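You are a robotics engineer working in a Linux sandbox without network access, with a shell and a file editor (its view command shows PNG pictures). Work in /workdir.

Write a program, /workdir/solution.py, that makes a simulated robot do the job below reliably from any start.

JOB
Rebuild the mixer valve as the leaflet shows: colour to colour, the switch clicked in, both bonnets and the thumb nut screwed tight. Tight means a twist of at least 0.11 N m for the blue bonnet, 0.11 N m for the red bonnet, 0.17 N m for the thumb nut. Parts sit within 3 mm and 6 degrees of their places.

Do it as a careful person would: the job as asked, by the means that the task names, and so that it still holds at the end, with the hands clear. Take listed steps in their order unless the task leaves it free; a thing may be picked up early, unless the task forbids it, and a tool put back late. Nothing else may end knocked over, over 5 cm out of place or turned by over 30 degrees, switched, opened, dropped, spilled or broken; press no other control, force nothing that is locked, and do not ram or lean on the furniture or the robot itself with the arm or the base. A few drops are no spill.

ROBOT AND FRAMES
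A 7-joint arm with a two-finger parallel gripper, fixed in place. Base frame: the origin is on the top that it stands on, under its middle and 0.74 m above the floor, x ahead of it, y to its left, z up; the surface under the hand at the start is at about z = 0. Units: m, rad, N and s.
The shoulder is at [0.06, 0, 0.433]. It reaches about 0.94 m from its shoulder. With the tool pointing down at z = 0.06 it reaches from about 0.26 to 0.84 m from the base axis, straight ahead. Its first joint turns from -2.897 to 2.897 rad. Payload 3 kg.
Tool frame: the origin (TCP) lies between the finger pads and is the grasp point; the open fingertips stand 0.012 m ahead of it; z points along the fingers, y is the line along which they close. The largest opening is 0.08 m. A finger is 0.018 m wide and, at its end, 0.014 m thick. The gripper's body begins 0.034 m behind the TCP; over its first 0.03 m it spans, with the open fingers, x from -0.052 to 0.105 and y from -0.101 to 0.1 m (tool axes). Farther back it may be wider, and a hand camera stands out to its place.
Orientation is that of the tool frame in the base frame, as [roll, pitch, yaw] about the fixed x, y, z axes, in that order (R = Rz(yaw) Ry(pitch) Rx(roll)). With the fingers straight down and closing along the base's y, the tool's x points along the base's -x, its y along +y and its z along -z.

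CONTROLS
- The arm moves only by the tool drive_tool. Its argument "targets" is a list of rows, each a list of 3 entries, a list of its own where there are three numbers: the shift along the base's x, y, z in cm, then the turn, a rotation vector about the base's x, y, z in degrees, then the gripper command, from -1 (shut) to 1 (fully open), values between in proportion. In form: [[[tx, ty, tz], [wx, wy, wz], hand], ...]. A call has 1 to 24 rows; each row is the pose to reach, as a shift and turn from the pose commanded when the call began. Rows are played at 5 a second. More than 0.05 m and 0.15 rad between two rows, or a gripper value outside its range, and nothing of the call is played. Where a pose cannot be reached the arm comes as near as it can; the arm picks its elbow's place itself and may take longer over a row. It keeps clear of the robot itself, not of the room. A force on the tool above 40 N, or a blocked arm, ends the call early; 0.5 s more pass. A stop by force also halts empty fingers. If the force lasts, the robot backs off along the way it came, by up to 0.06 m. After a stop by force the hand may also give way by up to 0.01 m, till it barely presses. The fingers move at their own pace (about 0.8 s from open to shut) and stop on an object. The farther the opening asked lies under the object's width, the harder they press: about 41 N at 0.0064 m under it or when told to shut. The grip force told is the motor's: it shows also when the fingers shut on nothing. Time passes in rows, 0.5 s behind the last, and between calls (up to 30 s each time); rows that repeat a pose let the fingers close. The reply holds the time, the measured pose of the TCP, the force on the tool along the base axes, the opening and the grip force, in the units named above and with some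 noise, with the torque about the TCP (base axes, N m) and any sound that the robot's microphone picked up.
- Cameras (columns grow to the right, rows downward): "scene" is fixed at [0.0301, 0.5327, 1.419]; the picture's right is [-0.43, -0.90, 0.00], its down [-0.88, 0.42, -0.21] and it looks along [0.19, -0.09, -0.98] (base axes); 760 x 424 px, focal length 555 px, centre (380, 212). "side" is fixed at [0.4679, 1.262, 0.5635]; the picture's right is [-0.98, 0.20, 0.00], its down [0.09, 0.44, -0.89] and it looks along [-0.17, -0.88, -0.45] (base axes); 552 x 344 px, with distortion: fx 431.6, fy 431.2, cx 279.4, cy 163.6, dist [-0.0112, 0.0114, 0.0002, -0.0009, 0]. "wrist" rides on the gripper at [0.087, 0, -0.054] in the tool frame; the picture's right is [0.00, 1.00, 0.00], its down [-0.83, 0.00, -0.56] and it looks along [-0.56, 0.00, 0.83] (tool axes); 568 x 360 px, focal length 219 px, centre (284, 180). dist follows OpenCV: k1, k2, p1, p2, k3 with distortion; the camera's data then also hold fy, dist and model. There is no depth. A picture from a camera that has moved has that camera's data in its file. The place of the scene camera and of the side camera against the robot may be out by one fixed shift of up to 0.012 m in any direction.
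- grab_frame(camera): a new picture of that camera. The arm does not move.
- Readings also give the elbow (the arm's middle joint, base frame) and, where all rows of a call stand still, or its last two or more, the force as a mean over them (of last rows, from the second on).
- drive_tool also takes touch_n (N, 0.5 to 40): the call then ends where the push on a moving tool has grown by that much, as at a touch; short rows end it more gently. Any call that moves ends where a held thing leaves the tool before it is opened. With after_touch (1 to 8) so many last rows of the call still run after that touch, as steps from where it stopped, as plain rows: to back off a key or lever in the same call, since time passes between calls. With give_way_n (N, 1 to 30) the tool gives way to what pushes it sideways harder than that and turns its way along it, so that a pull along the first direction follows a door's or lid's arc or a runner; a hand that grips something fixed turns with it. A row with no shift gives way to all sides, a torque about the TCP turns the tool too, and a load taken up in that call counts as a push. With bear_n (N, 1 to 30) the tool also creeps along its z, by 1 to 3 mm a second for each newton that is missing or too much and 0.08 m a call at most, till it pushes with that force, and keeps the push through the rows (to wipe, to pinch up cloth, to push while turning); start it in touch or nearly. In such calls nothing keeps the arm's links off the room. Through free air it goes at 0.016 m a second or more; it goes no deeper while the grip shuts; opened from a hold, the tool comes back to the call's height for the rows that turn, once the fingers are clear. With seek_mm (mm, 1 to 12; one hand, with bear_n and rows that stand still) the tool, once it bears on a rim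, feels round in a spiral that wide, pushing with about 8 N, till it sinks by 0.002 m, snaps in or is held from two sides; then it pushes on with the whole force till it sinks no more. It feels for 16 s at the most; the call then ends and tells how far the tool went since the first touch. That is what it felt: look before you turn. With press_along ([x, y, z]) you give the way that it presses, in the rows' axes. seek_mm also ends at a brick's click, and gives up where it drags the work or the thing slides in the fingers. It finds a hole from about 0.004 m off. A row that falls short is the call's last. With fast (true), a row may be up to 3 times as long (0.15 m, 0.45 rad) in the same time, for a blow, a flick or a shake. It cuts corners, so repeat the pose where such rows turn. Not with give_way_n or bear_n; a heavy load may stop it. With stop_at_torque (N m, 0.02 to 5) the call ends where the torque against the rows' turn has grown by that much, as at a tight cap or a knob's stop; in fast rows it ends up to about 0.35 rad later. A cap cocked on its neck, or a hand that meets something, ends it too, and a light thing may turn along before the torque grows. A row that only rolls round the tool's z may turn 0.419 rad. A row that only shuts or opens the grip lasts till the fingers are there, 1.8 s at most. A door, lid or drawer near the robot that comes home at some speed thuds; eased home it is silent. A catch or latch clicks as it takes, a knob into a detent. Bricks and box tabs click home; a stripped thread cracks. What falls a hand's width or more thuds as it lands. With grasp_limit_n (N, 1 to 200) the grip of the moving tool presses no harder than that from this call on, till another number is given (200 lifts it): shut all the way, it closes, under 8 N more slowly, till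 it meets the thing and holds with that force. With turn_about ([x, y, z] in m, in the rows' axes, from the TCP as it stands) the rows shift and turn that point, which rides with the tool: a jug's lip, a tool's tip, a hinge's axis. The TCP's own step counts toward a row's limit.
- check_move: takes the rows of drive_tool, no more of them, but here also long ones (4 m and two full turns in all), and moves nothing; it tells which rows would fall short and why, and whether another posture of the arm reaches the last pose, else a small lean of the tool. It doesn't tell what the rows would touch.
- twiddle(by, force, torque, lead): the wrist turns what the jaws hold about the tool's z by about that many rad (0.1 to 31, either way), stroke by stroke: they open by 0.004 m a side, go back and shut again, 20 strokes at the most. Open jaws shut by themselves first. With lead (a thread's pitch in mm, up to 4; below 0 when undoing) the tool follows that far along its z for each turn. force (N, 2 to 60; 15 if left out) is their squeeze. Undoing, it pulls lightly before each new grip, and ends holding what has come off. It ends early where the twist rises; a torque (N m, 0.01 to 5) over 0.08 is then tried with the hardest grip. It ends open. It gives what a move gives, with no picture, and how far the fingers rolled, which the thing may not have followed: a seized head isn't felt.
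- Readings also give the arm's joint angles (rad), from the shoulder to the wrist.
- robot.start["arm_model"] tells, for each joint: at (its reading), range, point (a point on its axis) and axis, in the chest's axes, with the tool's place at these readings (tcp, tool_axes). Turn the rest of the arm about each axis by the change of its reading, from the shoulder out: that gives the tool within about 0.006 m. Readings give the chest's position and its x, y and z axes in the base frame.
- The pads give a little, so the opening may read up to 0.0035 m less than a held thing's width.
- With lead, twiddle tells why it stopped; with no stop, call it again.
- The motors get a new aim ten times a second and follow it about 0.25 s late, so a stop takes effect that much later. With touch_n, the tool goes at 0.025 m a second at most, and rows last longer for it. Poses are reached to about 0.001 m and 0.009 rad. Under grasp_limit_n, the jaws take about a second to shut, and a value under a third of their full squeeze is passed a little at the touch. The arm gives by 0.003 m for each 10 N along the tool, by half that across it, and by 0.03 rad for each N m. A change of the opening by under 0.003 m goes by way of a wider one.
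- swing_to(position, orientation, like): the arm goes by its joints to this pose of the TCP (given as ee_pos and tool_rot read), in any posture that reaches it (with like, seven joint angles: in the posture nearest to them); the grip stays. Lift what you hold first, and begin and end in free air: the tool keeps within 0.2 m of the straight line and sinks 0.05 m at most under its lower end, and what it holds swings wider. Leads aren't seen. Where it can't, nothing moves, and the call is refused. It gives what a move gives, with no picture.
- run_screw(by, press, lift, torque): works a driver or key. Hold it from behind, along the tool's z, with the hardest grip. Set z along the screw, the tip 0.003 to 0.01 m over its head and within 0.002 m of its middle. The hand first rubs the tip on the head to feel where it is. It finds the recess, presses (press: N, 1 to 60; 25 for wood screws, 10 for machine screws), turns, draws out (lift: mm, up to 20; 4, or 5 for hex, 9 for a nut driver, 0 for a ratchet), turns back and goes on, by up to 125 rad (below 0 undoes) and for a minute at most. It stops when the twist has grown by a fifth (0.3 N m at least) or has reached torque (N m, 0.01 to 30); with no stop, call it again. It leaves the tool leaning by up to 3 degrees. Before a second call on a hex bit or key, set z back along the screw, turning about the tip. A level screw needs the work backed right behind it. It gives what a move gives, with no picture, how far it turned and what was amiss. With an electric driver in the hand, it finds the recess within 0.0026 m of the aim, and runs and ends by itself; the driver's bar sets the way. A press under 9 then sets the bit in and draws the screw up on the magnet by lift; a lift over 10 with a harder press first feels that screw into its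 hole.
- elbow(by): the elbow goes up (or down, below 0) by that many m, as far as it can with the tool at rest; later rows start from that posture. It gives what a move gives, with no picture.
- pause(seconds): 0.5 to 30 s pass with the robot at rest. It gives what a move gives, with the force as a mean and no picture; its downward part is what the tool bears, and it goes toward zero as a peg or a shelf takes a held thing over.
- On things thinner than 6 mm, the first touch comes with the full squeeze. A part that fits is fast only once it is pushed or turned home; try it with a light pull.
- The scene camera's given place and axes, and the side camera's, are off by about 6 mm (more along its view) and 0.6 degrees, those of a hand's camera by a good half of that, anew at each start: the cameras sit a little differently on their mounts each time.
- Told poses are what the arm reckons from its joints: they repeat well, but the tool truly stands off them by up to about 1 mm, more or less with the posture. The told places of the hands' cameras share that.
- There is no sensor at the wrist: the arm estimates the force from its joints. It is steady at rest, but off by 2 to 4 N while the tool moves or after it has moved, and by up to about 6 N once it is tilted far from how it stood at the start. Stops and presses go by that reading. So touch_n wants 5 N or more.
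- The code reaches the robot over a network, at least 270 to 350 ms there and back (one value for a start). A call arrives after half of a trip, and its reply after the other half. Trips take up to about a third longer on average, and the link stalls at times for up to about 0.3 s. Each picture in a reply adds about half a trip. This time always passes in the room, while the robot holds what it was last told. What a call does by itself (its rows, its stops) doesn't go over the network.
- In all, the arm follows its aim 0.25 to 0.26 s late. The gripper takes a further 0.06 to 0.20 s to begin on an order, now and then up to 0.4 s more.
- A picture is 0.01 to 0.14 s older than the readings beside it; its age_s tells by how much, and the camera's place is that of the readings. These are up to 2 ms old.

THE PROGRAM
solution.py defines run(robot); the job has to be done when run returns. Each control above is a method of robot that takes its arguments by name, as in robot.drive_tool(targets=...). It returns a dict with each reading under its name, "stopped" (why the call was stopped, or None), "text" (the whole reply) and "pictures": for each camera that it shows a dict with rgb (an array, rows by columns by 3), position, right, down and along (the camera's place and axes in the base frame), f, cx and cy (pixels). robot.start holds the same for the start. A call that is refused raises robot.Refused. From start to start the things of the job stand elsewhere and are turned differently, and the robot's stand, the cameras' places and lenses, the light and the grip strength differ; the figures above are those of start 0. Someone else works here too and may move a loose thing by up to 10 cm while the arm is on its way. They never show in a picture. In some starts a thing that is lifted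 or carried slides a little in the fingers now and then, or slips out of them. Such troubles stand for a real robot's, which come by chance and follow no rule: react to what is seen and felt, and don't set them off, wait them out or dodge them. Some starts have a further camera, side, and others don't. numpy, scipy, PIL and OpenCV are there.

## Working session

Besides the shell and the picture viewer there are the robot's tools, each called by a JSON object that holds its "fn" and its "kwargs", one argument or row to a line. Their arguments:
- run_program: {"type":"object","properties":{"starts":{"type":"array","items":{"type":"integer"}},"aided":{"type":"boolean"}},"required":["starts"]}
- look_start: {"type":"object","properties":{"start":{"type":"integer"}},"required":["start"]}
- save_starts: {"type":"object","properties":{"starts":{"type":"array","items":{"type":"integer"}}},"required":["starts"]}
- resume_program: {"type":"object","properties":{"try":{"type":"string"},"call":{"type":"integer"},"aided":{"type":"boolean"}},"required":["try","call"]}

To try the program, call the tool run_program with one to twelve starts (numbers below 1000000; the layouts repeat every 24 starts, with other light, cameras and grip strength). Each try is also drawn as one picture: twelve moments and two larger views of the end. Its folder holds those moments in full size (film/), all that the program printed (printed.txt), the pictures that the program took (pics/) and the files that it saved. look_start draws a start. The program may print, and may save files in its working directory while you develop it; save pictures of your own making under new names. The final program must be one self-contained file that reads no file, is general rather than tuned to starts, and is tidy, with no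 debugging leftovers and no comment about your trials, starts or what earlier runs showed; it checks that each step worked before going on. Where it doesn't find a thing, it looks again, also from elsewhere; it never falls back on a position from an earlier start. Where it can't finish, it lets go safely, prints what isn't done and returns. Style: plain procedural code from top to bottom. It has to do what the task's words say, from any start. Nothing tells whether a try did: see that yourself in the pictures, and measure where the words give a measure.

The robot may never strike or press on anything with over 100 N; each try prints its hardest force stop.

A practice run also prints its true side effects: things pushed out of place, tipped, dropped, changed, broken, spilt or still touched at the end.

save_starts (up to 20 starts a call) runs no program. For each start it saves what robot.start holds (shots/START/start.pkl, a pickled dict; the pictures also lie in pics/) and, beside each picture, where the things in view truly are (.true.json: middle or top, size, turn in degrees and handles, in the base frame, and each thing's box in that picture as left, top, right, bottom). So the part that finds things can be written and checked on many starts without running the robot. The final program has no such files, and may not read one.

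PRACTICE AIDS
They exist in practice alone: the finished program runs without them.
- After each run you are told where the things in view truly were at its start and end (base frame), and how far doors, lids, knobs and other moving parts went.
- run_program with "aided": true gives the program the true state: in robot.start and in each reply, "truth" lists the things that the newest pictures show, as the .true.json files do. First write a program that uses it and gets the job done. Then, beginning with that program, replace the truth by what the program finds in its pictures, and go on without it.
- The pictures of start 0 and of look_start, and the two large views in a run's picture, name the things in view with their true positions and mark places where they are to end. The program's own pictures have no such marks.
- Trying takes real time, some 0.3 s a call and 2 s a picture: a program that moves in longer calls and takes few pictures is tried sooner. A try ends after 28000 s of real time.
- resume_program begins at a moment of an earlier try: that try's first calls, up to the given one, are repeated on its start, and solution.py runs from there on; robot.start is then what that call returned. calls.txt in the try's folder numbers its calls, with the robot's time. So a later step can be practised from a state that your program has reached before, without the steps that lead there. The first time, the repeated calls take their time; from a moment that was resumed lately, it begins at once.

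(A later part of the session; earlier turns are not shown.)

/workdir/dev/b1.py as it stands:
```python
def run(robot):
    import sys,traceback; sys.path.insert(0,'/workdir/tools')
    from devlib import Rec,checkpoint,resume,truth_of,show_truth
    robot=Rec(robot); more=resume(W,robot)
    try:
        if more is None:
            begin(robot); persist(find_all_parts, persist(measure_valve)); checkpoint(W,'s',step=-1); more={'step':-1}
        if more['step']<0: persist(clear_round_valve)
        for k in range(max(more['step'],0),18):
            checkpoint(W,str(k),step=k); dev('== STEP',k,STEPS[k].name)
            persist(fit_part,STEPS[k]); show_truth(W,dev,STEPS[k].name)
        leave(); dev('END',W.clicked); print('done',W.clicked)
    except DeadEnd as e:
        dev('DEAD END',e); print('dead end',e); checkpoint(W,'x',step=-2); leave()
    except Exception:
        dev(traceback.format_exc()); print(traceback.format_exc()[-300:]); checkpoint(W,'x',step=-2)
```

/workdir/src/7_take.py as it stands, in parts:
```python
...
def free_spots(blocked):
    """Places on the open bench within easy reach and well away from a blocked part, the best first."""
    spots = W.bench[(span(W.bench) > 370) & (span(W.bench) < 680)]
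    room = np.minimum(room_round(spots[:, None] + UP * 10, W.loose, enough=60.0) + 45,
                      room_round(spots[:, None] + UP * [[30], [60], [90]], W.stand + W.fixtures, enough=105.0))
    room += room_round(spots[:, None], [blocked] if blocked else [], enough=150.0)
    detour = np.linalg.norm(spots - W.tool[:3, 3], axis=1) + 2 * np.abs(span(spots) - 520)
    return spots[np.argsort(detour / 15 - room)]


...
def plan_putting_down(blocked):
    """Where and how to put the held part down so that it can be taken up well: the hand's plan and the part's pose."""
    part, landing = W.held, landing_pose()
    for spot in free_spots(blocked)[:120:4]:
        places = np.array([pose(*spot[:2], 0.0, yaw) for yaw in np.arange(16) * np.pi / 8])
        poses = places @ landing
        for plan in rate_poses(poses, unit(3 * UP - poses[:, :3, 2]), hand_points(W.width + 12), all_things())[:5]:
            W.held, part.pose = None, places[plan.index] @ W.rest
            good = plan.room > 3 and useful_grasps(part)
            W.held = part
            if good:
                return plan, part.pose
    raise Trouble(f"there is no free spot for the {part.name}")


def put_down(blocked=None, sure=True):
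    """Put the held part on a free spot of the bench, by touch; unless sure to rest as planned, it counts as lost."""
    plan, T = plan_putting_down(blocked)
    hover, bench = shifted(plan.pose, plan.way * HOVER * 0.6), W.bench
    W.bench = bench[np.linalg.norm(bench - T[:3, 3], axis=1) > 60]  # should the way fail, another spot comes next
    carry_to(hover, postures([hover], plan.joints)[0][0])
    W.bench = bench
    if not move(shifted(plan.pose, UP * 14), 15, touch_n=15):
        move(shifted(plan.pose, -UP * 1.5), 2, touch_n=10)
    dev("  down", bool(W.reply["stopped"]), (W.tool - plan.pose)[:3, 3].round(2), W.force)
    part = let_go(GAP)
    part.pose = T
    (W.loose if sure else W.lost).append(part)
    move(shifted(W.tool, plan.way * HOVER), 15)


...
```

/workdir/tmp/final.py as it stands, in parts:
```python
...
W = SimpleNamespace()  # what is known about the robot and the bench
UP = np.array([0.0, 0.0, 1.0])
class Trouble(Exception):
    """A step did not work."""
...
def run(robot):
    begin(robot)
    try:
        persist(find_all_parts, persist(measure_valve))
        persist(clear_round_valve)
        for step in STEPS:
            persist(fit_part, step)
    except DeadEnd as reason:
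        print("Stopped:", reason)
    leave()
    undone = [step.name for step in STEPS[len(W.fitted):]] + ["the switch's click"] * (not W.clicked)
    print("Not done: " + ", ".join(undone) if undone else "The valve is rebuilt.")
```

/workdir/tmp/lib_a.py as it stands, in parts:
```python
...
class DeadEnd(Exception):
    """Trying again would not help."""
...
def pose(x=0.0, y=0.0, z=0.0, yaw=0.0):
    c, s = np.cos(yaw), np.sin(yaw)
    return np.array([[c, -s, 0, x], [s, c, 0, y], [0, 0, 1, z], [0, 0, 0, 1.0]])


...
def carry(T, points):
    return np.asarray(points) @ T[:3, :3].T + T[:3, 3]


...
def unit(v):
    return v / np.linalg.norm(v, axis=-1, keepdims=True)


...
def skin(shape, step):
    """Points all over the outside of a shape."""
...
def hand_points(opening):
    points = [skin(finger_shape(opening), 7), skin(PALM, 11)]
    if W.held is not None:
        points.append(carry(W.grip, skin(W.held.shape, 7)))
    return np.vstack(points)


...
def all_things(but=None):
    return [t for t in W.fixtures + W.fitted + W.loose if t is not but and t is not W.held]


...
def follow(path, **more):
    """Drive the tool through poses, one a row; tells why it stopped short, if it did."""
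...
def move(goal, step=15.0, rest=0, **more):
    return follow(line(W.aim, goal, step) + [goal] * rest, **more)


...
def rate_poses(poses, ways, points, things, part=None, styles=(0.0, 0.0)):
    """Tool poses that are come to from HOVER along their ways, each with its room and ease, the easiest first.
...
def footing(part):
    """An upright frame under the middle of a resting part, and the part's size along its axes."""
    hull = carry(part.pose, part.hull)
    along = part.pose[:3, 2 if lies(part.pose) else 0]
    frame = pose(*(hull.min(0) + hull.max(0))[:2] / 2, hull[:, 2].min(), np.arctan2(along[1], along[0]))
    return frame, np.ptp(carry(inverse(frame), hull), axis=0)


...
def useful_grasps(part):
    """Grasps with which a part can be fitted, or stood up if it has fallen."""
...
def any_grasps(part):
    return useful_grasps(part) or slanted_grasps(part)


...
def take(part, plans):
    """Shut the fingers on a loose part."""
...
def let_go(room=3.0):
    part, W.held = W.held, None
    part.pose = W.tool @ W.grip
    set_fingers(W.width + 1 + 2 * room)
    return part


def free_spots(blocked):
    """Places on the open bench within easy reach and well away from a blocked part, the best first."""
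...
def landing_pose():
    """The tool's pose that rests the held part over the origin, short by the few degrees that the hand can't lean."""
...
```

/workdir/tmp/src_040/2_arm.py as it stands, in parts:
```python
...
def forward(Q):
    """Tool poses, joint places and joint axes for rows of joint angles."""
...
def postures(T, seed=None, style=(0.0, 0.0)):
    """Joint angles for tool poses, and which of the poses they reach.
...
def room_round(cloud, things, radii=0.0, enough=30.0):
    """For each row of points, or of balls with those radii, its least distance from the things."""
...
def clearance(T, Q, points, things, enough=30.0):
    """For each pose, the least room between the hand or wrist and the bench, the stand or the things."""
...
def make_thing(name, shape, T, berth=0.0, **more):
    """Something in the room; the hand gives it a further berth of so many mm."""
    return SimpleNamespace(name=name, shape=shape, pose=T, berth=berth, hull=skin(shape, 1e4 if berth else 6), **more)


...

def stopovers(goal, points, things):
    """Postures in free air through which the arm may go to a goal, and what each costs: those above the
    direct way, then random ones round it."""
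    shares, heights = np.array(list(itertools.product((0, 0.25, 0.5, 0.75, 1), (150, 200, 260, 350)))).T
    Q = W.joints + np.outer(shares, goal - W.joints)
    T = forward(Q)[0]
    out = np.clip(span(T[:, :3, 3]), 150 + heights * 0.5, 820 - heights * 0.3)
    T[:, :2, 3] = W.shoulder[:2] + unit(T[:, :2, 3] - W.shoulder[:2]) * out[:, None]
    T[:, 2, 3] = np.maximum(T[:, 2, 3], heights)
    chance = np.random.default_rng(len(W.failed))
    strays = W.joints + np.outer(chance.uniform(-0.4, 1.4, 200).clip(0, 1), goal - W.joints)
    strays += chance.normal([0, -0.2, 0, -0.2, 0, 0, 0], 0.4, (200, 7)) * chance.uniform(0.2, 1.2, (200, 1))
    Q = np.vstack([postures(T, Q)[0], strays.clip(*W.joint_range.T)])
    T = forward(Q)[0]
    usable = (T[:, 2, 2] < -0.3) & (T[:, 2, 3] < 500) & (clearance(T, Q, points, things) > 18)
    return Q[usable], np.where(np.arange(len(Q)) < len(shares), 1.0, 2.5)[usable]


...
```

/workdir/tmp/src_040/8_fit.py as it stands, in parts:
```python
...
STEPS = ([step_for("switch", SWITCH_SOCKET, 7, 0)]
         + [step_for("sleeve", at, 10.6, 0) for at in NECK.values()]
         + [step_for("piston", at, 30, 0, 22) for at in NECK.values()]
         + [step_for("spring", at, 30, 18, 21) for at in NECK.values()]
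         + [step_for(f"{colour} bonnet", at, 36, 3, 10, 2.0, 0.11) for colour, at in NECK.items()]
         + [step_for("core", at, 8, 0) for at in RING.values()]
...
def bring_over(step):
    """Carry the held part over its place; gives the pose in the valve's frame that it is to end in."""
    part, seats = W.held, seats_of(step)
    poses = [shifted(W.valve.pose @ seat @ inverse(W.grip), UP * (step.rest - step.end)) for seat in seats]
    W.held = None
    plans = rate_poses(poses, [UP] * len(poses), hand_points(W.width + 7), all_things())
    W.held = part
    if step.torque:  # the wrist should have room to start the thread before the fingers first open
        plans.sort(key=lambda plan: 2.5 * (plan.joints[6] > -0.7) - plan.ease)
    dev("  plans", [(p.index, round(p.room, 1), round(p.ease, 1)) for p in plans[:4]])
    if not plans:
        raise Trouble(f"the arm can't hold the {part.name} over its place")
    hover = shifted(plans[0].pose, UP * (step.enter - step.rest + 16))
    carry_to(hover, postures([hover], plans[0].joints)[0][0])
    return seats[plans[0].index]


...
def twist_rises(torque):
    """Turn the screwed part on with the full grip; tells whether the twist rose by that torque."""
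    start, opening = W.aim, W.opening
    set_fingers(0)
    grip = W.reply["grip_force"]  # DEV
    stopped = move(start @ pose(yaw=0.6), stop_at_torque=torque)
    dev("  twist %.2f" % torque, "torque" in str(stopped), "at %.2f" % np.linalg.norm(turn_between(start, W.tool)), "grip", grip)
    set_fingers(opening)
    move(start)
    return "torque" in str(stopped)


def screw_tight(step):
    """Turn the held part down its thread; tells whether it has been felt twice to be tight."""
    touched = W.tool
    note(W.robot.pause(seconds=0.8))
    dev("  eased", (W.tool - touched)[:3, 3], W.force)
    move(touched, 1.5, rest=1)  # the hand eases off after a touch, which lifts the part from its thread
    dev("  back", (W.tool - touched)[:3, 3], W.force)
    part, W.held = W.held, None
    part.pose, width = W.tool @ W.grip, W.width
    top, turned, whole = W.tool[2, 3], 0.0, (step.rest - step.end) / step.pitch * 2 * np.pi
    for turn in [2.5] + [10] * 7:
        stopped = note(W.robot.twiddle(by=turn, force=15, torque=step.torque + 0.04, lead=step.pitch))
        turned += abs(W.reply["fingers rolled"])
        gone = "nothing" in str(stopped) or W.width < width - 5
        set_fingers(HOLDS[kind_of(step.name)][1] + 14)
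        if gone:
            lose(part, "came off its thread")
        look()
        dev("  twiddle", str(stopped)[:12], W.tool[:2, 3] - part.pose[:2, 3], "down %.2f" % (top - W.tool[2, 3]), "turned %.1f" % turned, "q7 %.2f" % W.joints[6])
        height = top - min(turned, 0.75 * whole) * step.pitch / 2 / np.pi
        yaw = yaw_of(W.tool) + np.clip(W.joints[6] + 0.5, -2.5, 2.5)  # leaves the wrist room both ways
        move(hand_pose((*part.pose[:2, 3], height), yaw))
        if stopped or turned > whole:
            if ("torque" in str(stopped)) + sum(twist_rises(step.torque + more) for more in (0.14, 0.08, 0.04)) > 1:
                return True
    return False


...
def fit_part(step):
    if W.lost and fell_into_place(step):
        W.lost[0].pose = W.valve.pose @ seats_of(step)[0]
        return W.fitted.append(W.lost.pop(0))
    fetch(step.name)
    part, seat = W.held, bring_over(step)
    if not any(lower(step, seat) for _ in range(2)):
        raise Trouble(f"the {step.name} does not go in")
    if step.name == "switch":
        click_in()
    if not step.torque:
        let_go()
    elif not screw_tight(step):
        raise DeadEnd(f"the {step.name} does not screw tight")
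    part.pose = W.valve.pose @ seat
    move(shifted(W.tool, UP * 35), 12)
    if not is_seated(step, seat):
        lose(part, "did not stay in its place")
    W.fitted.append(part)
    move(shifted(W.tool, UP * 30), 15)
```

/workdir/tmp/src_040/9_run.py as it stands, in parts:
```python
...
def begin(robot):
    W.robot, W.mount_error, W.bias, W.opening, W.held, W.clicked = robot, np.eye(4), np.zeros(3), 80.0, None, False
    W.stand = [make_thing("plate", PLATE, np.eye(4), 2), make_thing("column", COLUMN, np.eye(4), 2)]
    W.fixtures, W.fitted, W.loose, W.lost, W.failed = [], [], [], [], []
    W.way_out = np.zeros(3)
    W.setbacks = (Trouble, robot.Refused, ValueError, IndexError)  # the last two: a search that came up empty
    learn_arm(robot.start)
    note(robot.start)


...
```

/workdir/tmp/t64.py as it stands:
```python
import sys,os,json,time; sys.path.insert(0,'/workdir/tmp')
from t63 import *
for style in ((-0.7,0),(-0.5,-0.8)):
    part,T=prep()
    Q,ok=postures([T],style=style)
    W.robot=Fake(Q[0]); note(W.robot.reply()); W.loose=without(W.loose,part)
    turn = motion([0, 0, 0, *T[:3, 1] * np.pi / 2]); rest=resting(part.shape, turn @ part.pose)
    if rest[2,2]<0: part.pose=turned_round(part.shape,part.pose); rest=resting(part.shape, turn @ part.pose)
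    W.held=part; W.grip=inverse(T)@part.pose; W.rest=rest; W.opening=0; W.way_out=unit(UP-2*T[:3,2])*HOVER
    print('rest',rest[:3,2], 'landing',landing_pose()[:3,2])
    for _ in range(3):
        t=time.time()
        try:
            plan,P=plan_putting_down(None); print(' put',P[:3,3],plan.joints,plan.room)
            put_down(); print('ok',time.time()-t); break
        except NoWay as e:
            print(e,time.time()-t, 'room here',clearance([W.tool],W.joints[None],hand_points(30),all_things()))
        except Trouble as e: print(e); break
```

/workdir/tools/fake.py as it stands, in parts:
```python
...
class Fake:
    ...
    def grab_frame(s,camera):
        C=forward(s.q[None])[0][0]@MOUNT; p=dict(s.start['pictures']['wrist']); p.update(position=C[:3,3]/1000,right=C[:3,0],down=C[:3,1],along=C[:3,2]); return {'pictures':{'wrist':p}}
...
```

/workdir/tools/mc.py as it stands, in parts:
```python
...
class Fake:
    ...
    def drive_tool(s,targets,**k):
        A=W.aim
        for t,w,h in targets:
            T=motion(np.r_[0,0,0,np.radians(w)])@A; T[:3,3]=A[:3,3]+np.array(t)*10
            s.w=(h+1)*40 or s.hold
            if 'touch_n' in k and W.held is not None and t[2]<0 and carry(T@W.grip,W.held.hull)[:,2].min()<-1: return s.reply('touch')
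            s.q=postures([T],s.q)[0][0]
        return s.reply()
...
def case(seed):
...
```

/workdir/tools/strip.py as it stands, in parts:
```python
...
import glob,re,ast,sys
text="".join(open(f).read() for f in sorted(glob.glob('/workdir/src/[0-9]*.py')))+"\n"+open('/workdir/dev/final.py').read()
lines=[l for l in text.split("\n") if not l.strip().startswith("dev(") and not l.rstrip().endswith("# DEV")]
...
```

```bash
cd /workdir; cut -c1-700 runs/051_start112/dev.txt; wc -l tmp/mc_a.txt; grep -v "\[\]$" tmp/mc_a.txt | cut -c1-200
```

```text
[0.5005, 0.1222, 0.1521] [3.135, 0.0, -2.461] 0.0389 [0.248, 0.335, 0.019, 2.52, 0.0, 0.29, -0.414]
nut []
time_s: 1168.9
ee_pos: [0.4995, 0.1213, 0.1499]
tool_rot: [3.14, 0.004, -3.051]
contact_force: [-0.1, -0.4, -0.8]
mean force: [-0.75, 0.31, -0.56]
ft_torque: [0.11, 0.08, -0.09]
grip_width: 0.0379
grip_force: 0.0
joint angles: [0.389, 0.342, -0.098, 2.525, 0.126, 0.274, 0.084]
elbow: [0.2331, 0.0619, 0.7029]
chest position: [-0.0001, 0.0001, 0.4331]
chest axes: [[1.0, 0.0, 0.0], [0.0, 1.0, 0.0], [0.0, 0.0, 1.0]]
fingers rolled: 10.001
strokes: 5
nut []
go 0 None [ 0.0003 -0.0001  0.0004] [-0.4, -1.4, -0.6] -0.396
go -1.5 None [ 0.0002 -0.0001 -0.0018] [-0.3, -1.0, 0.3] -0.394
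  twist 0.31 False at 0.51 (0.0237, 28.6) 0.0238 [0.14, 0.07, 0.0]
  twist 0.25 False at 0.50 (0.0237, 29.0) 0.0237 [0.12, 0.09, 0.0]
  twist 0.21 False at 0.50 (0.0237, 29.1) 0.0238 [0.3, -0.08, -0.03]
  twist 0.18 True at 0.05 (0.0238, 29.1) 0.0242 [0.07, -0.04, -0.22]
  twist 0.15 True at 0.34 (0.0238, 28.8) 0.0237 [0.19, -0.07, -0.23]
nut []
go -4 None [-0.0005  0.     -0.0045] [-0.3, 0.5, 0.3] -0.051
  twist 0.31 False at 0.51 (0.0242, 28.9) 0.0243 [0.2, 0.07, -0.07]
  twist 0.25 False at 0.50 (0.0243, 28.5) 0.0242 [0.11, 0.07, -0.1]
  twist 0.21 False at 0.51 (0.0242, 29.1) 0.0238 [0.22, 0.0, -0.18]
  twist 0.18 False at 0.50 (0.0238, 28.7) 0.0238 [-0.03, 0.16, 0.07]
  twist 0.15 True at 0.01 (0.0238, 29.4) 0.024 [0.16, 0.17, -0.01]
nut []
168 tmp/mc_a.txt
1 FAIL 049_start1043 core [-58.  41.] span 419 takes 0 calls 1 cpu 56 [('UNREACH', 1)]
3 ok 049_start1003 sleeve [-132. -102.] span 591 takes 3 calls 35 cpu 30 [('no clear way for the arm', 1)]
7 FAIL 039_start94 tube [-2. 49.] span 448 takes 0 calls 1 cpu 32 [('UNREACH', 1)]
21 FAIL 034_start79 blue coil [ 29. -77.] span 484 takes 0 calls 1 cpu 74 [('UNREACH', 1)]
29 FAIL 039_start94 switch [152. -12.] span 289 takes 1 calls 7 cpu 23 [('there is no free spot for th', 6)]
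82 FAIL 033_start65 tile [   1. -109.] span 447 takes 0 calls 1 cpu 55 [('UNREACH', 1)]
94 FAIL 034_start73 piston [-24. -99.] span 547 takes 0 calls 1 cpu 69 [('UNREACH', 1)]
104 FAIL 049_start1072 yoke [-57. -70.] span 533 takes 0 calls 1 cpu 21 [('UNREACH', 1)]
108 FAIL 033_start72 yoke [ -25. -104.] span 487 takes 0 calls 1 cpu 27 [('UNREACH', 1)]
139 FAIL 049_start1114 red bonnet [-17. -71.] span 458 takes 0 calls 1 cpu 64 [('UNREACH', 1)]
155 FAIL 049_start1058 spring [  3. -79.] span 482 takes 0 calls 1 cpu 62 [('UNREACH', 1)]
164 FAIL 033_start61 sleeve [ 52. -71.] span 390 takes 0 calls 1 cpu 41 [('UNREACH', 1)]
```

```bash
cd /workdir; pkill -f tools/mc.py; cat > solution.py <<'E'
import numpy as np, re
from scipy.spatial.transform import Rotation as R
def run(robot):
    log=open('dev.txt','w')
    def say(*a): print(*a,file=log,flush=True)
    r=robot.start; p0=np.array(r['ee_pos']); opening=39/40-1; y0=r['tool_rot'][2]
    def go(d,turn=0,**k):
        """turn: wanted joint 7"""
        nonlocal r
        d=(p0+np.array(d)/1000-np.array(r['ee_pos']))*100; a=np.degrees(r['joint angles'][6]-turn); n=int(max(abs(a)/20,np.linalg.norm(d)/3))+1
        r=robot.drive_tool(targets=[[list(d*(k+1)/n),[0,0,a*(k+1)/n],opening] for k in range(n)],fast=True)
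    def peek(tag,dz=-2):
        q=r['joint angles'][6]
        go([0,0,35],q); go([0,-70,35],1.8)
        t=robot.grab_frame(camera='wrist')['truth']; t=t['things'] if isinstance(t,dict) else t
        say(tag,len(t),[x for x in t if 'nut' in x['name']] or [x['name'] for x in t])
        go([0,0,35],-0.4); go([0,0,10],-0.4); go([0,0,dz],-0.4)
    def twist(torque,step=7,n=5):
        nonlocal r
        r=robot.drive_tool(targets=[[[0,0,0],[0,0,0],-1]]); q=r['joint angles'][6]; w=r['grip_width'],r['grip_force']
        r=robot.drive_tool(targets=[[[0,0,0],[0,0,-step*(k+1)],-1] for k in range(n)],stop_at_torque=torque)
        a=r['joint angles'][6]-q; say('  twist',torque,'torque' in str(r['stopped']),'at %.2f'%a,w,r['grip_width'],r['ft_torque'],r.get('heard'))
        r=robot.drive_tool(targets=[[[0,0,0],[0,0,0],opening]])
    def tw(**k):
        nonlocal r
        r=robot.twiddle(**k); say('  twiddle',k,r['stopped'],r['fingers rolled'],r['strokes'],r.get('heard'),r['ee_pos'])
        r=robot.drive_tool(targets=[[[0,0,0],[0,0,0],opening]])
    peek('start',0)
    tw(by=10,force=15,torque=0.21,lead=1.25); peek('a')
    twist(0.31); peek('b')
    twist(0.31); peek('c')
    twist(0.31); peek('d')
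    tw(by=2,force=60,torque=0.21); peek('e')
    tw(by=2,force=60,torque=0.3); peek('f')
E
```

```text
(no output)
```

{"fn": "resume_program", "kwargs": {
  "try": "050_start112",
  "call": 463,
  "aided": true
}}

```text
start 112: the program ran to its end; ended at 1283 s after 57 calls; force stops 0; side effects: none; picture: runs/052_start112/film.png
truly, at the start (base frame, m): ceramic sleeve middle [0.637, 0.248, 0.015], turned 177.0 degrees; white piston middle [0.681, 0.171, 0.009], turned -165.0 degrees; flow spring middle [0.739, 0.375, 0.009], turned -169.0 degrees; steel core middle [0.715, 0.197, 0.015], turned 147.0 degrees; brass tube middle [0.84, 0.195, 0.019], turned -157.0 degrees; blue coil middle [0.582, 0.214, 0.016], turned 162.0 degrees; ceramic sleeve middle [0.375, 0.281, 0.015], turned 162.0 degrees; white piston middle [0.267, 0.297, 0.009], turned 163.0 degrees; flow spring middle [0.22, 0.17, 0.009], turned 144.0 degrees; steel core middle [0.332, 0.095, 0.015], turned -178.0 degrees; brass tube middle [0.166, 0.241, 0.019], turned 179.0 degrees; red coil middle [0.39, 0.156, 0.016], turned -178.0 degrees; steel yoke middle [0.748, 0.15, 0.009], turned -179.0 degrees; cola tile middle [0.231, 0.064, 0.014], turned 162.0 degrees; blue bonnet middle [0.568, 0.294, 0.02], turned -171.0 degrees; red bonnet middle [0.333, 0.229, 0.02], turned 151.0 degrees
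truly, at the end (base frame, m): blue coil middle [0.519, 0.122, 0.114], turned 163.0 degrees; brass tube middle [0.48, 0.122, 0.117], turned 119.0 degrees; red coil middle [0.48, 0.122, 0.114], turned -149.0 degrees; steel yoke middle [0.501, 0.122, 0.126], turned 180.0 degrees; cola tile middle [0.231, 0.064, 0.014], turned 162.0 degrees; blue bonnet middle [0.517, 0.222, 0.113], turned -77.0 degrees; red bonnet middle [0.483, 0.18, 0.113], turned 6.0 degrees; thumb nut middle [0.5, 0.122, 0.142], turned -78.0 degrees; micro switch middle [0.522, 0.17, 0.101], turned -180.0 degrees; leaflet middle [0.619, -0.022, 0.133], turned 176.0 degrees
```

```bash
cd /workdir; cut -c1-400 runs/052_start112/dev.txt
```

```text
start 11 [{'name': 'thumb nut', 'centre': [0.5, 0.122, 0.143], 'size': [0.025, 0.025, 0.014], 'yaw': -100.0, 'tilt': 0, 'foot_top_z': [0.136, 0.15]}]
  twiddle {'by': 10, 'force': 15, 'torque': 0.21, 'lead': 1.25} the twist at the wrist rose to the torque asked for 9.303 6 None [0.5, 0.1221, 0.1515]
a 11 [{'name': 'thumb nut', 'centre': [0.5, 0.122, 0.142], 'size': [0.025, 0.025, 0.014], 'yaw': -68.0, 'tilt': 0, 'foot_top_z': [0.135, 0.149]}]
  twist 0.31 False at 0.51 (0.0237, 28.7) 0.024 [0.31, 0.14, 0.02] None
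b 11 [{'name': 'thumb nut', 'centre': [0.5, 0.122, 0.142], 'size': [0.025, 0.025, 0.014], 'yaw': -77.0, 'tilt': 0, 'foot_top_z': [0.135, 0.149]}]
  twist 0.31 False at 0.52 (0.0242, 28.6) 0.0238 [0.22, -0.02, -0.12] None
c 11 [{'name': 'thumb nut', 'centre': [0.5, 0.122, 0.142], 'size': [0.025, 0.025, 0.014], 'yaw': -77.0, 'tilt': 0, 'foot_top_z': [0.135, 0.149]}]
  twist 0.31 False at 0.49 (0.0242, 29.1) 0.0238 [0.11, 0.14, -0.14] None
d 11 [{'name': 'thumb nut', 'centre': [0.5, 0.122, 0.142], 'size': [0.025, 0.025, 0.014], 'yaw': -77.0, 'tilt': 0, 'foot_top_z': [0.135, 0.149]}]
  twiddle {'by': 2, 'force': 60, 'torque': 0.21} the twist at the wrist rose to the torque asked for 0.035 2 None [0.4996, 0.1218, 0.1498]
e 11 [{'name': 'thumb nut', 'centre': [0.5, 0.122, 0.142], 'size': [0.025, 0.025, 0.014], 'yaw': -77.0, 'tilt': 0, 'foot_top_z': [0.135, 0.149]}]
  twiddle {'by': 2, 'force': 60, 'torque': 0.3} None 2.007 3 None [0.5002, 0.1223, 0.1497]
f 11 [{'name': 'thumb nut', 'centre': [0.5, 0.122, 0.142], 'size': [0.025, 0.025, 0.014], 'yaw': -78.0, 'tilt': 0, 'foot_top_z': [0.135, 0.149]}]
```

```bash
cd /workdir; cat > solution.py <<'E'
import numpy as np, re
from scipy.spatial.transform import Rotation as R
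def run(robot):
    log=open('dev.txt','w')
    def say(*a): print(*a,file=log,flush=True)
    r=robot.start; p0=np.array(r['ee_pos']); opening=39/40-1; y0=r['tool_rot'][2]
    def rows(ways):
        p=np.array(r['ee_pos']); q=r['joint angles'][6]; out=[]; last=np.zeros(4)
        for d,turn in ways:
            now=np.r_[(p0+np.array(d)/1000-p)*100,np.degrees(q-turn)]; n=int(max(abs(now[3]-last[3])/20,np.linalg.norm(now[:3]-last[:3])/3))+1
            out+=[[list(v[:3]),[0,0,v[3]],opening] for v in np.linspace(last,now,n+1)[[*range(1,n+1),n]]]; last=now
        return out
    def go(*ways):
        nonlocal r
        r=robot.drive_tool(targets=rows(ways),fast=True)
    def peek(tag):
        go(([0,0,25],r['joint angles'][6]),([0,-70,30],1.7))
        t=robot.grab_frame(camera='wrist')['truth']; t=t['things'] if isinstance(t,dict) else t
        say(tag,len(t),[x['yaw'] for x in t if 'nut' in x['name']])
        go(([0,0,25],0.9))
    def twist(torque,step=7,n=5,dx=0,dz=-2,q0=0.9,**k):
        nonlocal r
        yaw=y0-(q0+0.414); off=np.array([np.cos(yaw),np.sin(yaw),0])*dx
        go((off+[0,0,dz],q0))
        r=robot.drive_tool(targets=[[[0,0,0],[0,0,0],-1]]); q=r['joint angles'][6]; w=r['grip_width'],r['grip_force']
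        if dx: k['turn_about']=list(-off/1000)
        if torque: k['stop_at_torque']=torque
        r=robot.drive_tool(targets=[[[0,0,0],[0,0,-step*(i+1)],-1] for i in range(n)],**k)
        a=r['joint angles'][6]-q; say('  twist',torque,step,dx,dz,'torque' in str(r['stopped']),'at %.2f'%a,w,r['grip_width'],r['ft_torque'],r['contact_force'],r.get('heard'))
        r=robot.drive_tool(targets=[[[0,0,0],[0,0,0],opening]])
    r=robot.twiddle(by=4.4,force=15,lead=1.25); say(r['stopped']); peek('near')
    for t in (0.09,0.09,0.09):
        twist(t,2,24)
        if r and 'True' in open('dev.txt').read().splitlines()[-1]: break
    peek('0.09')
    twist(0.13,1,24); peek('0.13')
    twist(0.17,1,24); peek('0.17')
    twist(0.5,1.5,24); peek('slow')
    twist(0.5); twist(0.5); peek('normal')
    twist(0,22,3,fast=True); peek('fast')
    twist(0.5,dz=3); peek('high')
    twist(0.5,dx=5); peek('off5')
    twist(0.5,dx=10); peek('off10')
E
```

```text
(no output)
```

{"fn": "resume_program", "kwargs": {
  "try": "050_start112",
  "call": 463,
  "aided": true
}}

```text
start 112: the program ran to its end; ended at 1270 s after 75 calls; force stops 1, the hardest at 40 N; side effects: none; picture: runs/053_start112/film.png
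truly, at the start (base frame, m): ceramic sleeve middle [0.637, 0.248, 0.015], turned 177.0 degrees; white piston middle [0.681, 0.171, 0.009], turned -165.0 degrees; flow spring middle [0.739, 0.375, 0.009], turned -169.0 degrees; steel core middle [0.715, 0.197, 0.015], turned 147.0 degrees; brass tube middle [0.84, 0.195, 0.019], turned -157.0 degrees; blue coil middle [0.582, 0.214, 0.016], turned 162.0 degrees; ceramic sleeve middle [0.375, 0.281, 0.015], turned 162.0 degrees; white piston middle [0.267, 0.297, 0.009], turned 163.0 degrees; flow spring middle [0.22, 0.17, 0.009], turned 144.0 degrees; steel core middle [0.332, 0.095, 0.015], turned -178.0 degrees; brass tube middle [0.166, 0.241, 0.019], turned 179.0 degrees; red coil middle [0.39, 0.156, 0.016], turned -178.0 degrees; steel yoke middle [0.748, 0.15, 0.009], turned -179.0 degrees; cola tile middle [0.231, 0.064, 0.014], turned 162.0 degrees; blue bonnet middle [0.568, 0.294, 0.02], turned -171.0 degrees; red bonnet middle [0.333, 0.229, 0.02], turned 151.0 degrees
truly, at the end (base frame, m): brass tube middle [0.519, 0.122, 0.117], turned -157.0 degrees; blue coil middle [0.519, 0.122, 0.114], turned 163.0 degrees; brass tube middle [0.48, 0.122, 0.117], turned 119.0 degrees; red coil middle [0.48, 0.122, 0.114], turned -149.0 degrees; steel yoke middle [0.501, 0.122, 0.126], turned 180.0 degrees; cola tile middle [0.231, 0.064, 0.014], turned 162.0 degrees; blue bonnet middle [0.517, 0.222, 0.113], turned -77.0 degrees; red bonnet middle [0.483, 0.18, 0.113], turned 6.0 degrees; thumb nut middle [0.5, 0.122, 0.142], turned -79.0 degrees; micro switch middle [0.522, 0.17, 0.101], turned -180.0 degrees; leaflet middle [0.619, -0.022, 0.133], turned 176.0 degrees
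```

```bash
cd /workdir; cut -c1-400 runs/053_start112/dev.txt
```

```text
None
near 11 [11.0]
  twist 0.09 2 0 -2 False at 0.71 (0.0242, 28.9) 0.0242 [0.15, 0.02, 0.01] [-4.2, -3.3, 2.1] None
  twist 0.09 2 0 -2 True at 0.28 (0.0237, 28.9) 0.0237 [0.24, -0.16, -0.07] [-0.8, -2.0, 0.0] None
0.09 11 [-57.0]
  twist 0.13 1 0 -2 True at 0.05 (0.0237, 28.5) 0.0237 [0.24, 0.12, -0.11] [-1.0, -1.0, 1.5] None
0.13 11 [-62.0]
  twist 0.17 1 0 -2 True at 0.06 (0.0237, 28.6) 0.0237 [0.09, 0.08, -0.16] [0.2, -0.3, 0.2] None
0.17 11 [-65.0]
  twist 0.5 1.5 0 -2 False at 0.52 (0.0238, 29.2) 0.0242 [0.11, 0.13, -0.02] [-1.0, -1.5, 0.2] None
slow 11 [-76.0]
  twist 0.5 7 0 -2 False at 0.50 (0.0242, 29.0) 0.0242 [0.02, -0.11, -0.01] [-0.8, 0.5, -1.0] None
  twist 0.5 7 0 -2 False at 0.52 (0.024, 29.3) 0.0237 [0.21, 0.2, -0.23] [-3.1, -0.8, 1.0] None
normal 11 [-77.0]
  twist 0 22 0 -2 False at 0.96 (0.0242, 28.7) 0.0242 [0.08, 0.1, -0.08] [-1.6, 0.6, 0.0] None
fast 11 [-77.0]
  twist 0.5 7 0 3 False at 0.49 (0.0242, 29.3) 0.024 [0.16, -0.01, 0.07] [-5.0, -0.9, 1.2] None
high 11 [-77.0]
  twist 0.5 7 5 -2 False at 0.51 (0.0242, 29.4) 0.0234 [0.13, -0.09, 0.02] [0.6, 11.9, 0.1] None
off5 11 [-79.0]
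  twist 0.5 7 10 -2 False at 0.44 (0.0234, 28.9) 0.0 [0.0, 0.08, -0.13] [0.1, 1.1, -0.5] None
off10 11 [-79.0]
```

```bash
cd /workdir; cat > solution.py <<'E'
import numpy as np, re
def run(robot):
    log=open('dev.txt','w')
    def say(*a): print(*a,file=log,flush=True)
    r=robot.start; p0=np.array(r['ee_pos']); opening=39/40-1
    def home():
        nonlocal r
        d=(p0+[0,0,0.0005]-np.array(r['ee_pos']))*100; a=np.degrees(r['joint angles'][6]+0.4); n=int(abs(a)/20)+1
        r=robot.drive_tool(targets=[[list(d*(k+1)/n),[0,0,a*(k+1)/n],opening] for k in range(n)])
    def twist(torque,step,n):
        nonlocal r
        r=robot.drive_tool(targets=[[[0,0,0],[0,0,0],-1]]); q=r['joint angles'][6]
        r=robot.drive_tool(targets=[[[0,0,0],[0,0,-step*(i+1)],-1] for i in range(n)],stop_at_torque=torque)
        a=r['joint angles'][6]-q; say('  twist',torque,step,'torque' in str(r['stopped']),'at %.2f'%a)
        r=robot.drive_tool(targets=[[[0,0,0],[0,0,0],opening]])
        if r['joint angles'][6]>1: home()
    def tw(**k):
        nonlocal r
        r=robot.twiddle(**k); say('  twiddle',k,str(r['stopped'])[:20],r['fingers rolled'],r['strokes'])
        r=robot.drive_tool(targets=[[[0,0,0],[0,0,0],opening]]); home()
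    say('free')
    for _ in range(4): twist(0.12,1.5,23)
    for _ in range(2): tw(by=0.6,force=60,torque=0.13)
    tw(by=3.5,force=15,lead=1.25)
    for _ in range(3): twist(0.5,7,5)
    say('seated')
    for _ in range(4):
        twist(0.21,1.5,23); twist(0.19,1.5,23); twist(0.18,3,12); tw(by=0.8,force=60,torque=0.21)
E
```

```text
(no output)
```

{"fn": "resume_program", "kwargs": {
  "try": "050_start112",
  "call": 463,
  "aided": true
}}

```text
start 112: the program ran to its end; ended at 1348 s after 80 calls; force stops 0; side effects: none; picture: runs/054_start112/film.png
truly, at the start (base frame, m): ceramic sleeve middle [0.637, 0.248, 0.015], turned 177.0 degrees; white piston middle [0.681, 0.171, 0.009], turned -165.0 degrees; flow spring middle [0.739, 0.375, 0.009], turned -169.0 degrees; steel core middle [0.715, 0.197, 0.015], turned 147.0 degrees; brass tube middle [0.84, 0.195, 0.019], turned -157.0 degrees; blue coil middle [0.582, 0.214, 0.016], turned 162.0 degrees; ceramic sleeve middle [0.375, 0.281, 0.015], turned 162.0 degrees; white piston middle [0.267, 0.297, 0.009], turned 163.0 degrees; flow spring middle [0.22, 0.17, 0.009], turned 144.0 degrees; steel core middle [0.332, 0.095, 0.015], turned -178.0 degrees; brass tube middle [0.166, 0.241, 0.019], turned 179.0 degrees; red coil middle [0.39, 0.156, 0.016], turned -178.0 degrees; steel yoke middle [0.748, 0.15, 0.009], turned -179.0 degrees; cola tile middle [0.231, 0.064, 0.014], turned 162.0 degrees; blue bonnet middle [0.568, 0.294, 0.02], turned -171.0 degrees; red bonnet middle [0.333, 0.229, 0.02], turned 151.0 degrees
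truly, at the end (base frame, m): blue coil middle [0.519, 0.122, 0.114], turned 163.0 degrees; brass tube middle [0.48, 0.122, 0.117], turned 119.0 degrees; red coil middle [0.48, 0.122, 0.114], turned -149.0 degrees; steel yoke middle [0.501, 0.122, 0.126], turned 180.0 degrees; cola tile middle [0.231, 0.064, 0.014], turned 162.0 degrees; blue bonnet middle [0.517, 0.222, 0.113], turned -77.0 degrees; red bonnet middle [0.483, 0.18, 0.113], turned 6.0 degrees; thumb nut middle [0.5, 0.122, 0.142], turned -82.0 degrees; micro switch middle [0.522, 0.17, 0.101], turned -180.0 degrees; leaflet middle [0.619, -0.022, 0.133], turned 176.0 degrees
```

```bash
cd /workdir; cut -c1-400 runs/054_start112/dev.txt; for r in runs/049_start*; do sed -n '/STEP 7 /,/STEP 9 /p' $r/dev.txt | grep -E "twist 0|twiddle the" | awk '{printf "%s ", ($3=="twiddle")?"TW":$4 substr($5,1,1)}'; echo; done
```

```text
free
  twist 0.12 1.5 False at 0.52
  twist 0.12 1.5 False at 0.51
  twist 0.12 1.5 False at 0.51
  twist 0.12 1.5 False at 0.51
  twiddle {'by': 0.6, 'force': 60, 'torque': 0.13} None 0.593 1
  twiddle {'by': 0.6, 'force': 60, 'torque': 0.13} None 0.593 1
  twiddle {'by': 3.5, 'force': 15, 'lead': 1.25} None 3.491 3
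  twist 0.5 7 False at 0.51
  twist 0.5 7 False at 0.51
  twist 0.5 7 False at 0.50
seated
  twist 0.21 1.5 True at 0.43
  twist 0.19 1.5 True at 0.01
  twist 0.18 3 True at 0.03
  twiddle {'by': 0.8, 'force': 60, 'torque': 0.21} None 0.803 2
  twist 0.21 1.5 True at 0.13
  twist 0.19 1.5 True at 0.00
  twist 0.18 3 True at 0.00
  twiddle {'by': 0.8, 'force': 60, 'torque': 0.21} the twist at the wri 0.017 2
  twist 0.21 1.5 True at 0.27
  twist 0.19 1.5 True at 0.01
  twist 0.18 3 True at 0.01
  twiddle {'by': 0.8, 'force': 60, 'torque': 0.21} the twist at the wri 0.0 2
  twist 0.21 1.5 False at 0.51
  twist 0.19 1.5 True at 0.22
  twist 0.18 3 True at 0.01
  twiddle {'by': 0.8, 'force': 60, 'torque': 0.21} the twist at the wri 0.0 2
TW 0.25T 0.19T 0.15T TW 0.25T 0.19T 0.15T 
TW 0.25F 0.19T 0.15T TW 0.25F 0.19T 0.15T 
TW 0.25T 0.19T 0.15T TW 0.25T 0.19T 0.15T 
TW 0.25T 0.19T 0.15T TW 0.25T 0.19T 0.15T 
TW 0.25T 0.19T 0.15T TW 0.25T 0.19T 0.15T 
TW 0.25T 0.19T 0.15T TW 0.25T 0.19T 0.15T 
TW 0.25F 0.19T 0.15T TW 0.25T 0.19T 0.15T 
TW 0.25T 0.19T 0.15T TW 0.25T 0.19T 0.15T 
TW 0.25T 0.19T 0.15T TW 0.25T 0.19T 0.15T 
TW 0.25T 0.19T 0.15T TW 0.25T 0.19T 0.15T 
```

```bash
cd /workdir; cp -r src tmp/src_1350; python3 - <<'E'
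s=open('src/8_fit.py').read()
s=s.replace('''    """Turn the screwed part on with the full grip; tells whether the twist rose by that torque."""''','''    """Turn the screwed part slowly on with the full grip; tells whether the twist rose by that torque."""''')
s=s.replace('''    stopped = move(start @ pose(yaw=0.6), stop_at_torque=torque)
''','''    stopped = follow([start @ pose(yaw=0.026 * k) for k in range(1, 24)], stop_at_torque=torque)
''')
s=s.replace('''    part.pose, width = W.tool @ W.grip, W.width
''','''    part.pose, width, felt = W.tool @ W.grip, W.width, 0
''')
s=s.replace('''            if ("torque" in str(stopped)) + sum(twist_rises(step.torque + more) for more in (0.14, 0.08, 0.04)) > 1:
                return True
''','''            felt += sum(twist_rises(step.torque + more) for more in (0.14, 0.07, 0.03, 0.01))
            if felt > 1:
                return True
''')
s=s.replace('''    if not step.torque:
        let_go()
    elif not screw_tight(step):
        raise DeadEnd(f"the {step.name} does not screw tight")
    part.pose = W.valve.pose @ seat
''','''    if step.torque:
        part.slack = not screw_tight(step)
    else:
        let_go()
    part.pose = W.valve.pose @ seat
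''')
open('src/8_fit.py','w').write(s)
E
grep -n "make_thing(" src/*.py | cut -c1-160; tools/build.sh dev/b1.py; cp solution.py tmp/lib_b.py; timeout 100 python3 tools/mc.py tmp/lib_b.py 29 30 v 2>&1 | cut -c1-250; awk '{print $2, $(NF-0)}' tmp/mc_a.txt >/dev/null; grep -o "takes [0-9]*" tmp/mc_a.txt | sort | uniq -c
```

```text
src/2_arm.py:119:def make_thing(name, shape, T, berth=0.0, **more):
src/4_room.py:87:    W.leaflet = make_thing("leaflet", LEAFLET, T, 6)
src/4_room.py:88:    wall = make_thing("wall", [box(-900, 900, behind, behind + 300, -90, 900)], W.valve.pose, 5)
src/4_room.py:116:            W.valve = make_thing("valve", VALVE, T)
src/5_survey.py:294:            part = make_thing(name, shape_of(name), settle(near, shape_of(name), T))
src/8_fit.py:33:    things = W.fitted + list(more) + ([make_thing("held", W.held.shape, view.tool @ W.grip)] if W.held else [])
src/8_fit.py:138:    T = valve_from_here(view, [make_thing("part", shape, W.valve.pose @ seat)]) @ seat
src/9_run.py:5:    W.stand = [make_thing("plate", PLATE, np.eye(4), 2), make_thing("column", COLUMN, np.eye(4), 2)]
src/9_run.py:38:    finished = [make_thing(step.name, shape_of(step.name), W.valve.pose @ seats_of(step)[0]) for step in STEPS]
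   restage switch [(np.float64(6.6), np.float64(2.7), array([-0.44,  0.46,  0.51,  2.82, -2.09,  0.78, -3.2 ]), array([ 0.29, -0.43, -0.86]), array([-0.56,  0.83, -0.  ]))]
     between [0. 0. 0.] z 23.00
     shut 28.0 0 [0 0 0]
   TROUBLE Trouble('there is no free spot for the switch')
   TROUBLE Trouble('there is no free spot for the switch')
   TROUBLE Trouble('there is no free spot for the switch')
   TROUBLE Trouble('there is no free spot for the switch')
   TROUBLE Trouble('there is no free spot for the switch')
   TROUBLE Trouble('there is no free spot for the switch')
29 FAIL 039_start94 switch [152. -12.] span 289 takes 1 calls 7 cpu 24 [('there is no free spot for th', 6)]
     10 takes 0
     10 takes 1
     41 takes 2
    101 takes 3
     11 takes 4
```

```bash
cd /workdir; cat > tmp/t65.py <<'E'
import sys; sys.argv=['x','tmp/lib_b.py','0','1']; sys.path.insert(0,'tools')
from mc import *
d,step,part=case(29)
plans=any_grasps(part); take(part,plans)
L=landing_pose(); print(L, W.rest, W.grip)
h=carry(L,hand_points(W.width+12)); print(h[:,2].min(), carry(L@W.grip,part.hull)[:,2].min(), carry(L,skin(PALM,1e4))[:,2].min())
spot=free_spots(None)[0]
places = np.array([pose(*spot[:2], 0.0, yaw) for yaw in np.arange(16) * np.pi / 8]); poses=places@L
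pl=rate_poses(poses, unit(3 * UP - poses[:, :3, 2]), hand_points(W.width + 12), all_things()); print([(round(p.room,1),round(p.ease,1)) for p in pl])
W.held=None; part.pose=places[pl[0].index]@W.rest; print(len(useful_grasps(part)), footing(part)[1])
E
python3 tmp/t65.py
```

```text
[[-0.34  0.83 -0.44  2.97]
 [ 0.51  0.56  0.65 -4.38]
 [ 0.79  0.   -0.61 17.76]
 [ 0.    0.    0.    1.  ]] [[-0.83 -0.   -0.56  6.18]
 [-0.56 -0.    0.83 -9.1 ]
 [-0.    1.   -0.    6.  ]
 [ 0.    0.    0.    1.  ]] [[  0.     0.86   0.51 -10.25]
 [ -1.     0.     0.    -0.  ]
 [ -0.    -0.51   0.86   1.74]
 [  0.     0.     0.     1.  ]]
0.0 0.0 3.6548120684925998
[(np.float64(-2.7), np.float64(-23.6)), (np.float64(-4.3), np.float64(-30.9)), (np.float64(-5.5), np.float64(-35.0)), (np.float64(-7.2), np.float64(-42.2)), (np.float64(-9.5), np.float64(-50.8)), (np.float64(-9.5), np.float64(-51.5)), (np.float64(-28.2), np.float64(-128.3)), (np.float64(-66.3), np.float64(-281.8))]
0 [23. 28. 12.]
```

```bash
cd /workdir; python3 - <<'E'
s=open('src/2_arm.py').read()
s=s.replace('''def stopovers(goal, points, things):
    """Postures in free air through which the arm may go to a goal, and what each costs: those above the
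    direct way, then random ones round it."""
''','''def wriggle(joints, points, things, chance):
    """Postures that lead in small steps from one with little room toward free air."""
    steps = [joints]
    for spread in (0.02, 0.03, 0.04, 0.06, 0.08, 0.1):
        Q = chance.normal(steps[-1], spread, (40, 7)).clip(*W.joint_range.T)
        steps.append(Q[clearance(forward(Q)[0], Q, points, things, 80.0).argmax()])
    return steps[2::2]


def stopovers(goal, points, things):
    """Postures in free air through which the arm may go to a goal, and what each costs: those above the
    direct way, then random ones round it, and those that lead away from both ends."""
''')
s=s.replace('''    Q = np.vstack([postures(T, Q)[0], strays.clip(*W.joint_range.T)])
''','''    exits = [posture for end in (W.joints, goal) for posture in wriggle(end, points, things, chance)]
    Q = np.vstack([postures(T, Q)[0], strays.clip(*W.joint_range.T), exits])
''')
s=s.replace('''    return Q[usable], np.where(''','''    usable[-len(exits):] = True
    return Q[usable], np.where(''')
open('src/2_arm.py','w').write(s)
s=open('src/7_take.py').read()
a=s.index('    part, landing = W.held, landing_pose()'); b=s.index('def put_down(')
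s=s[:a]+'''    part, landing, spots, found = W.held, landing_pose(), free_spots(blocked), []
    for spot in np.vstack([spots[:120:4], spots[120:600:12]]):
        places = np.array([pose(*spot[:2], 0.0, yaw) for yaw in np.arange(16) * np.pi / 8])
        poses = places @ landing
        for plan in rate_poses(poses, unit(3 * UP - poses[:, :3, 2]), hand_points(W.width + 12), all_things())[:5]:
            W.held, part.pose = None, places[plan.index] @ W.rest
            if plan.room > 3 and (onward := useful_grasps(part)):
                found.append((plan.ease + onward[0].ease, plan, part.pose))
            W.held = part
        if any(ease > 12 - 0.3 * len(found) for ease, _, _ in found):  # the longer the search, the less it asks
            break
    if not found:
        raise Trouble(f"there is no free spot for the {part.name}")
    return max(found, key=lambda choice: choice[0])[1:]


'''+s[b:]
s=s.replace('''room_round(spots[:, None] + UP * [[30], [60], [90]], W.stand + W.fixtures, enough=105.0))''','''room_round(spots[:, None] + UP * [[30], [90], [160], [230]], W.stand + W.fixtures, enough=105.0))''')
open('src/7_take.py','w').write(s)
s=open('src/2_arm.py').read()
s=s.replace('''def make_thing(name, shape, T, berth=0.0, **more):''','''def make_thing(name, shape, T, berth=0.0):''').replace("hull=skin(shape, 1e4 if berth else 6), **more)","hull=skin(shape, 1e4 if berth else 6))")
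open('src/2_arm.py','w').write(s)
s=open('src/8_fit.py').read()
s=s.replace('''    if step.torque:
        part.slack = not screw_tight(step)
    else:
        let_go()
''','''    if not step.torque:
        let_go()
    elif screw_tight(step):
        W.tight.append(step.name)
''')
open('src/8_fit.py','w').write(s)
s=open('src/9_run.py').read()
s=s.replace("W.fixtures, W.fitted, W.loose, W.lost, W.failed = [], [], [], [], []","W.fixtures, W.fitted, W.tight, W.loose, W.lost, W.failed = [], [], [], [], [], []")
open('src/9_run.py','w').write(s)
s=open('dev/final.py').read()
s=s.replace('''    undone = [step.name for step in STEPS[len(W.fitted):]] + ["the switch's click"] * (not W.clicked)
''','''    undone = [step.name for step in STEPS[len(W.fitted):]] + ["the switch's click"] * (not W.clicked)
    undone += [f"feeling the {step.name} tight" for step in STEPS if step.torque and step.name not in W.tight]
''')
open('dev/final.py','w').write(s)
E
tools/build.sh dev/b1.py; cp solution.py tmp/lib_b.py; python3 tmp/t64.py | cut -c1-200;  timeout 100 python3 tools/mc.py tmp/lib_b.py "[29,3]" 0 | cut -c1-250
```

```text
123 123
rest [ 0. -0.  1.] landing [-0.62 -0.55 -0.56]
 put [  15.82 -374.32    0.05] [ 0.06  1.25 -0.8   2.66  0.43  0.13 -1.35] 4.0
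   dev   carry None
  drive 5 [-2.57  0.79  0.76  2.4  -0.4   0.64 -2.19]
   dev   carried [ 48.78 -20.73  22.95] [-2.58 -0.52  1.51 -0.21 -0.84  0.54 -0.87]
no clear way for the arm 4.083240270614624 room here [2.41]
 put [ 556.77 -342.65    0.05] [-0.36  1.26 -0.05  1.01 -0.54  1.67 -0.54] 4.0
   dev   carry None
  drive 1 [-2.57  0.79  0.76  2.4  -0.4   0.64 -2.19]
   dev   carried [-492.16  -52.41   22.95] [-2.21 -0.52  0.81  1.42  0.14 -1.01 -1.66]
no clear way for the arm 6.5413384437561035 room here [2.41]
 put [ 577.94 -406.3     0.05] [-0.37  1.19 -0.07  1.19 -0.8   1.38 -0.72] 4.0
   dev   carry None
  drive 1 [-2.57  0.79  0.76  2.4  -0.4   0.64 -2.19]
   dev   carried [-510.4     6.31   22.95] [-2.2  -0.45  0.83  1.26  0.4  -0.72 -1.48]
no clear way for the arm 6.192131757736206 room here [2.41]
rest [ 0. -0.  1.] landing [-0.62 -0.55 -0.56]
 put [  15.82 -374.32    0.05] [ 0.06  1.25 -0.8   2.66  0.43  0.13 -1.35] 4.0
   dev   carry None
  drive 5 [-2.75  0.95  0.88  2.38 -0.68  0.74 -2.  ]
   dev   carried [ 48.78 -20.73  22.95] [-2.75 -0.36  1.64 -0.23 -1.13  0.64 -0.67]
  swing [-2.75  0.73  0.87  2.7  -0.43  0.88 -2.06]
  swing [-2.8   0.7   1.62  2.71 -0.22  1.19 -1.65]
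  swing [-1.5   0.2   0.32  2.59  0.08  1.24 -1.69]
  swing [-0.16  0.6  -1.08  2.92 -0.08  0.63 -1.63]
  swing [ 0.    1.31 -0.75  2.61  0.44  0.1  -1.32]
  drive 2 [-0.05  1.37 -0.71  2.56  0.45  0.07 -1.3 ]
  drive 8 [-0.06  1.4  -0.69  2.52  0.46  0.06 -1.29]
   dev   down False [-0.   0.  -1.5] [0 0 0]
  drive 1 [-0.06  1.4  -0.69  2.52  0.46  0.06 -1.29]
  drive 5 [ 0.06  1.26 -0.8   2.66  0.43  0.13 -1.35]
ok 4.243527173995972
29 FAIL 039_start94 switch [152. -12.] span 289 takes 1 calls 7 cpu 45 [('there is no free spot for th', 6)]
3 ok 049_start1003 sleeve [-132. -102.] span 591 takes 3 calls 32 cpu 22 []
```

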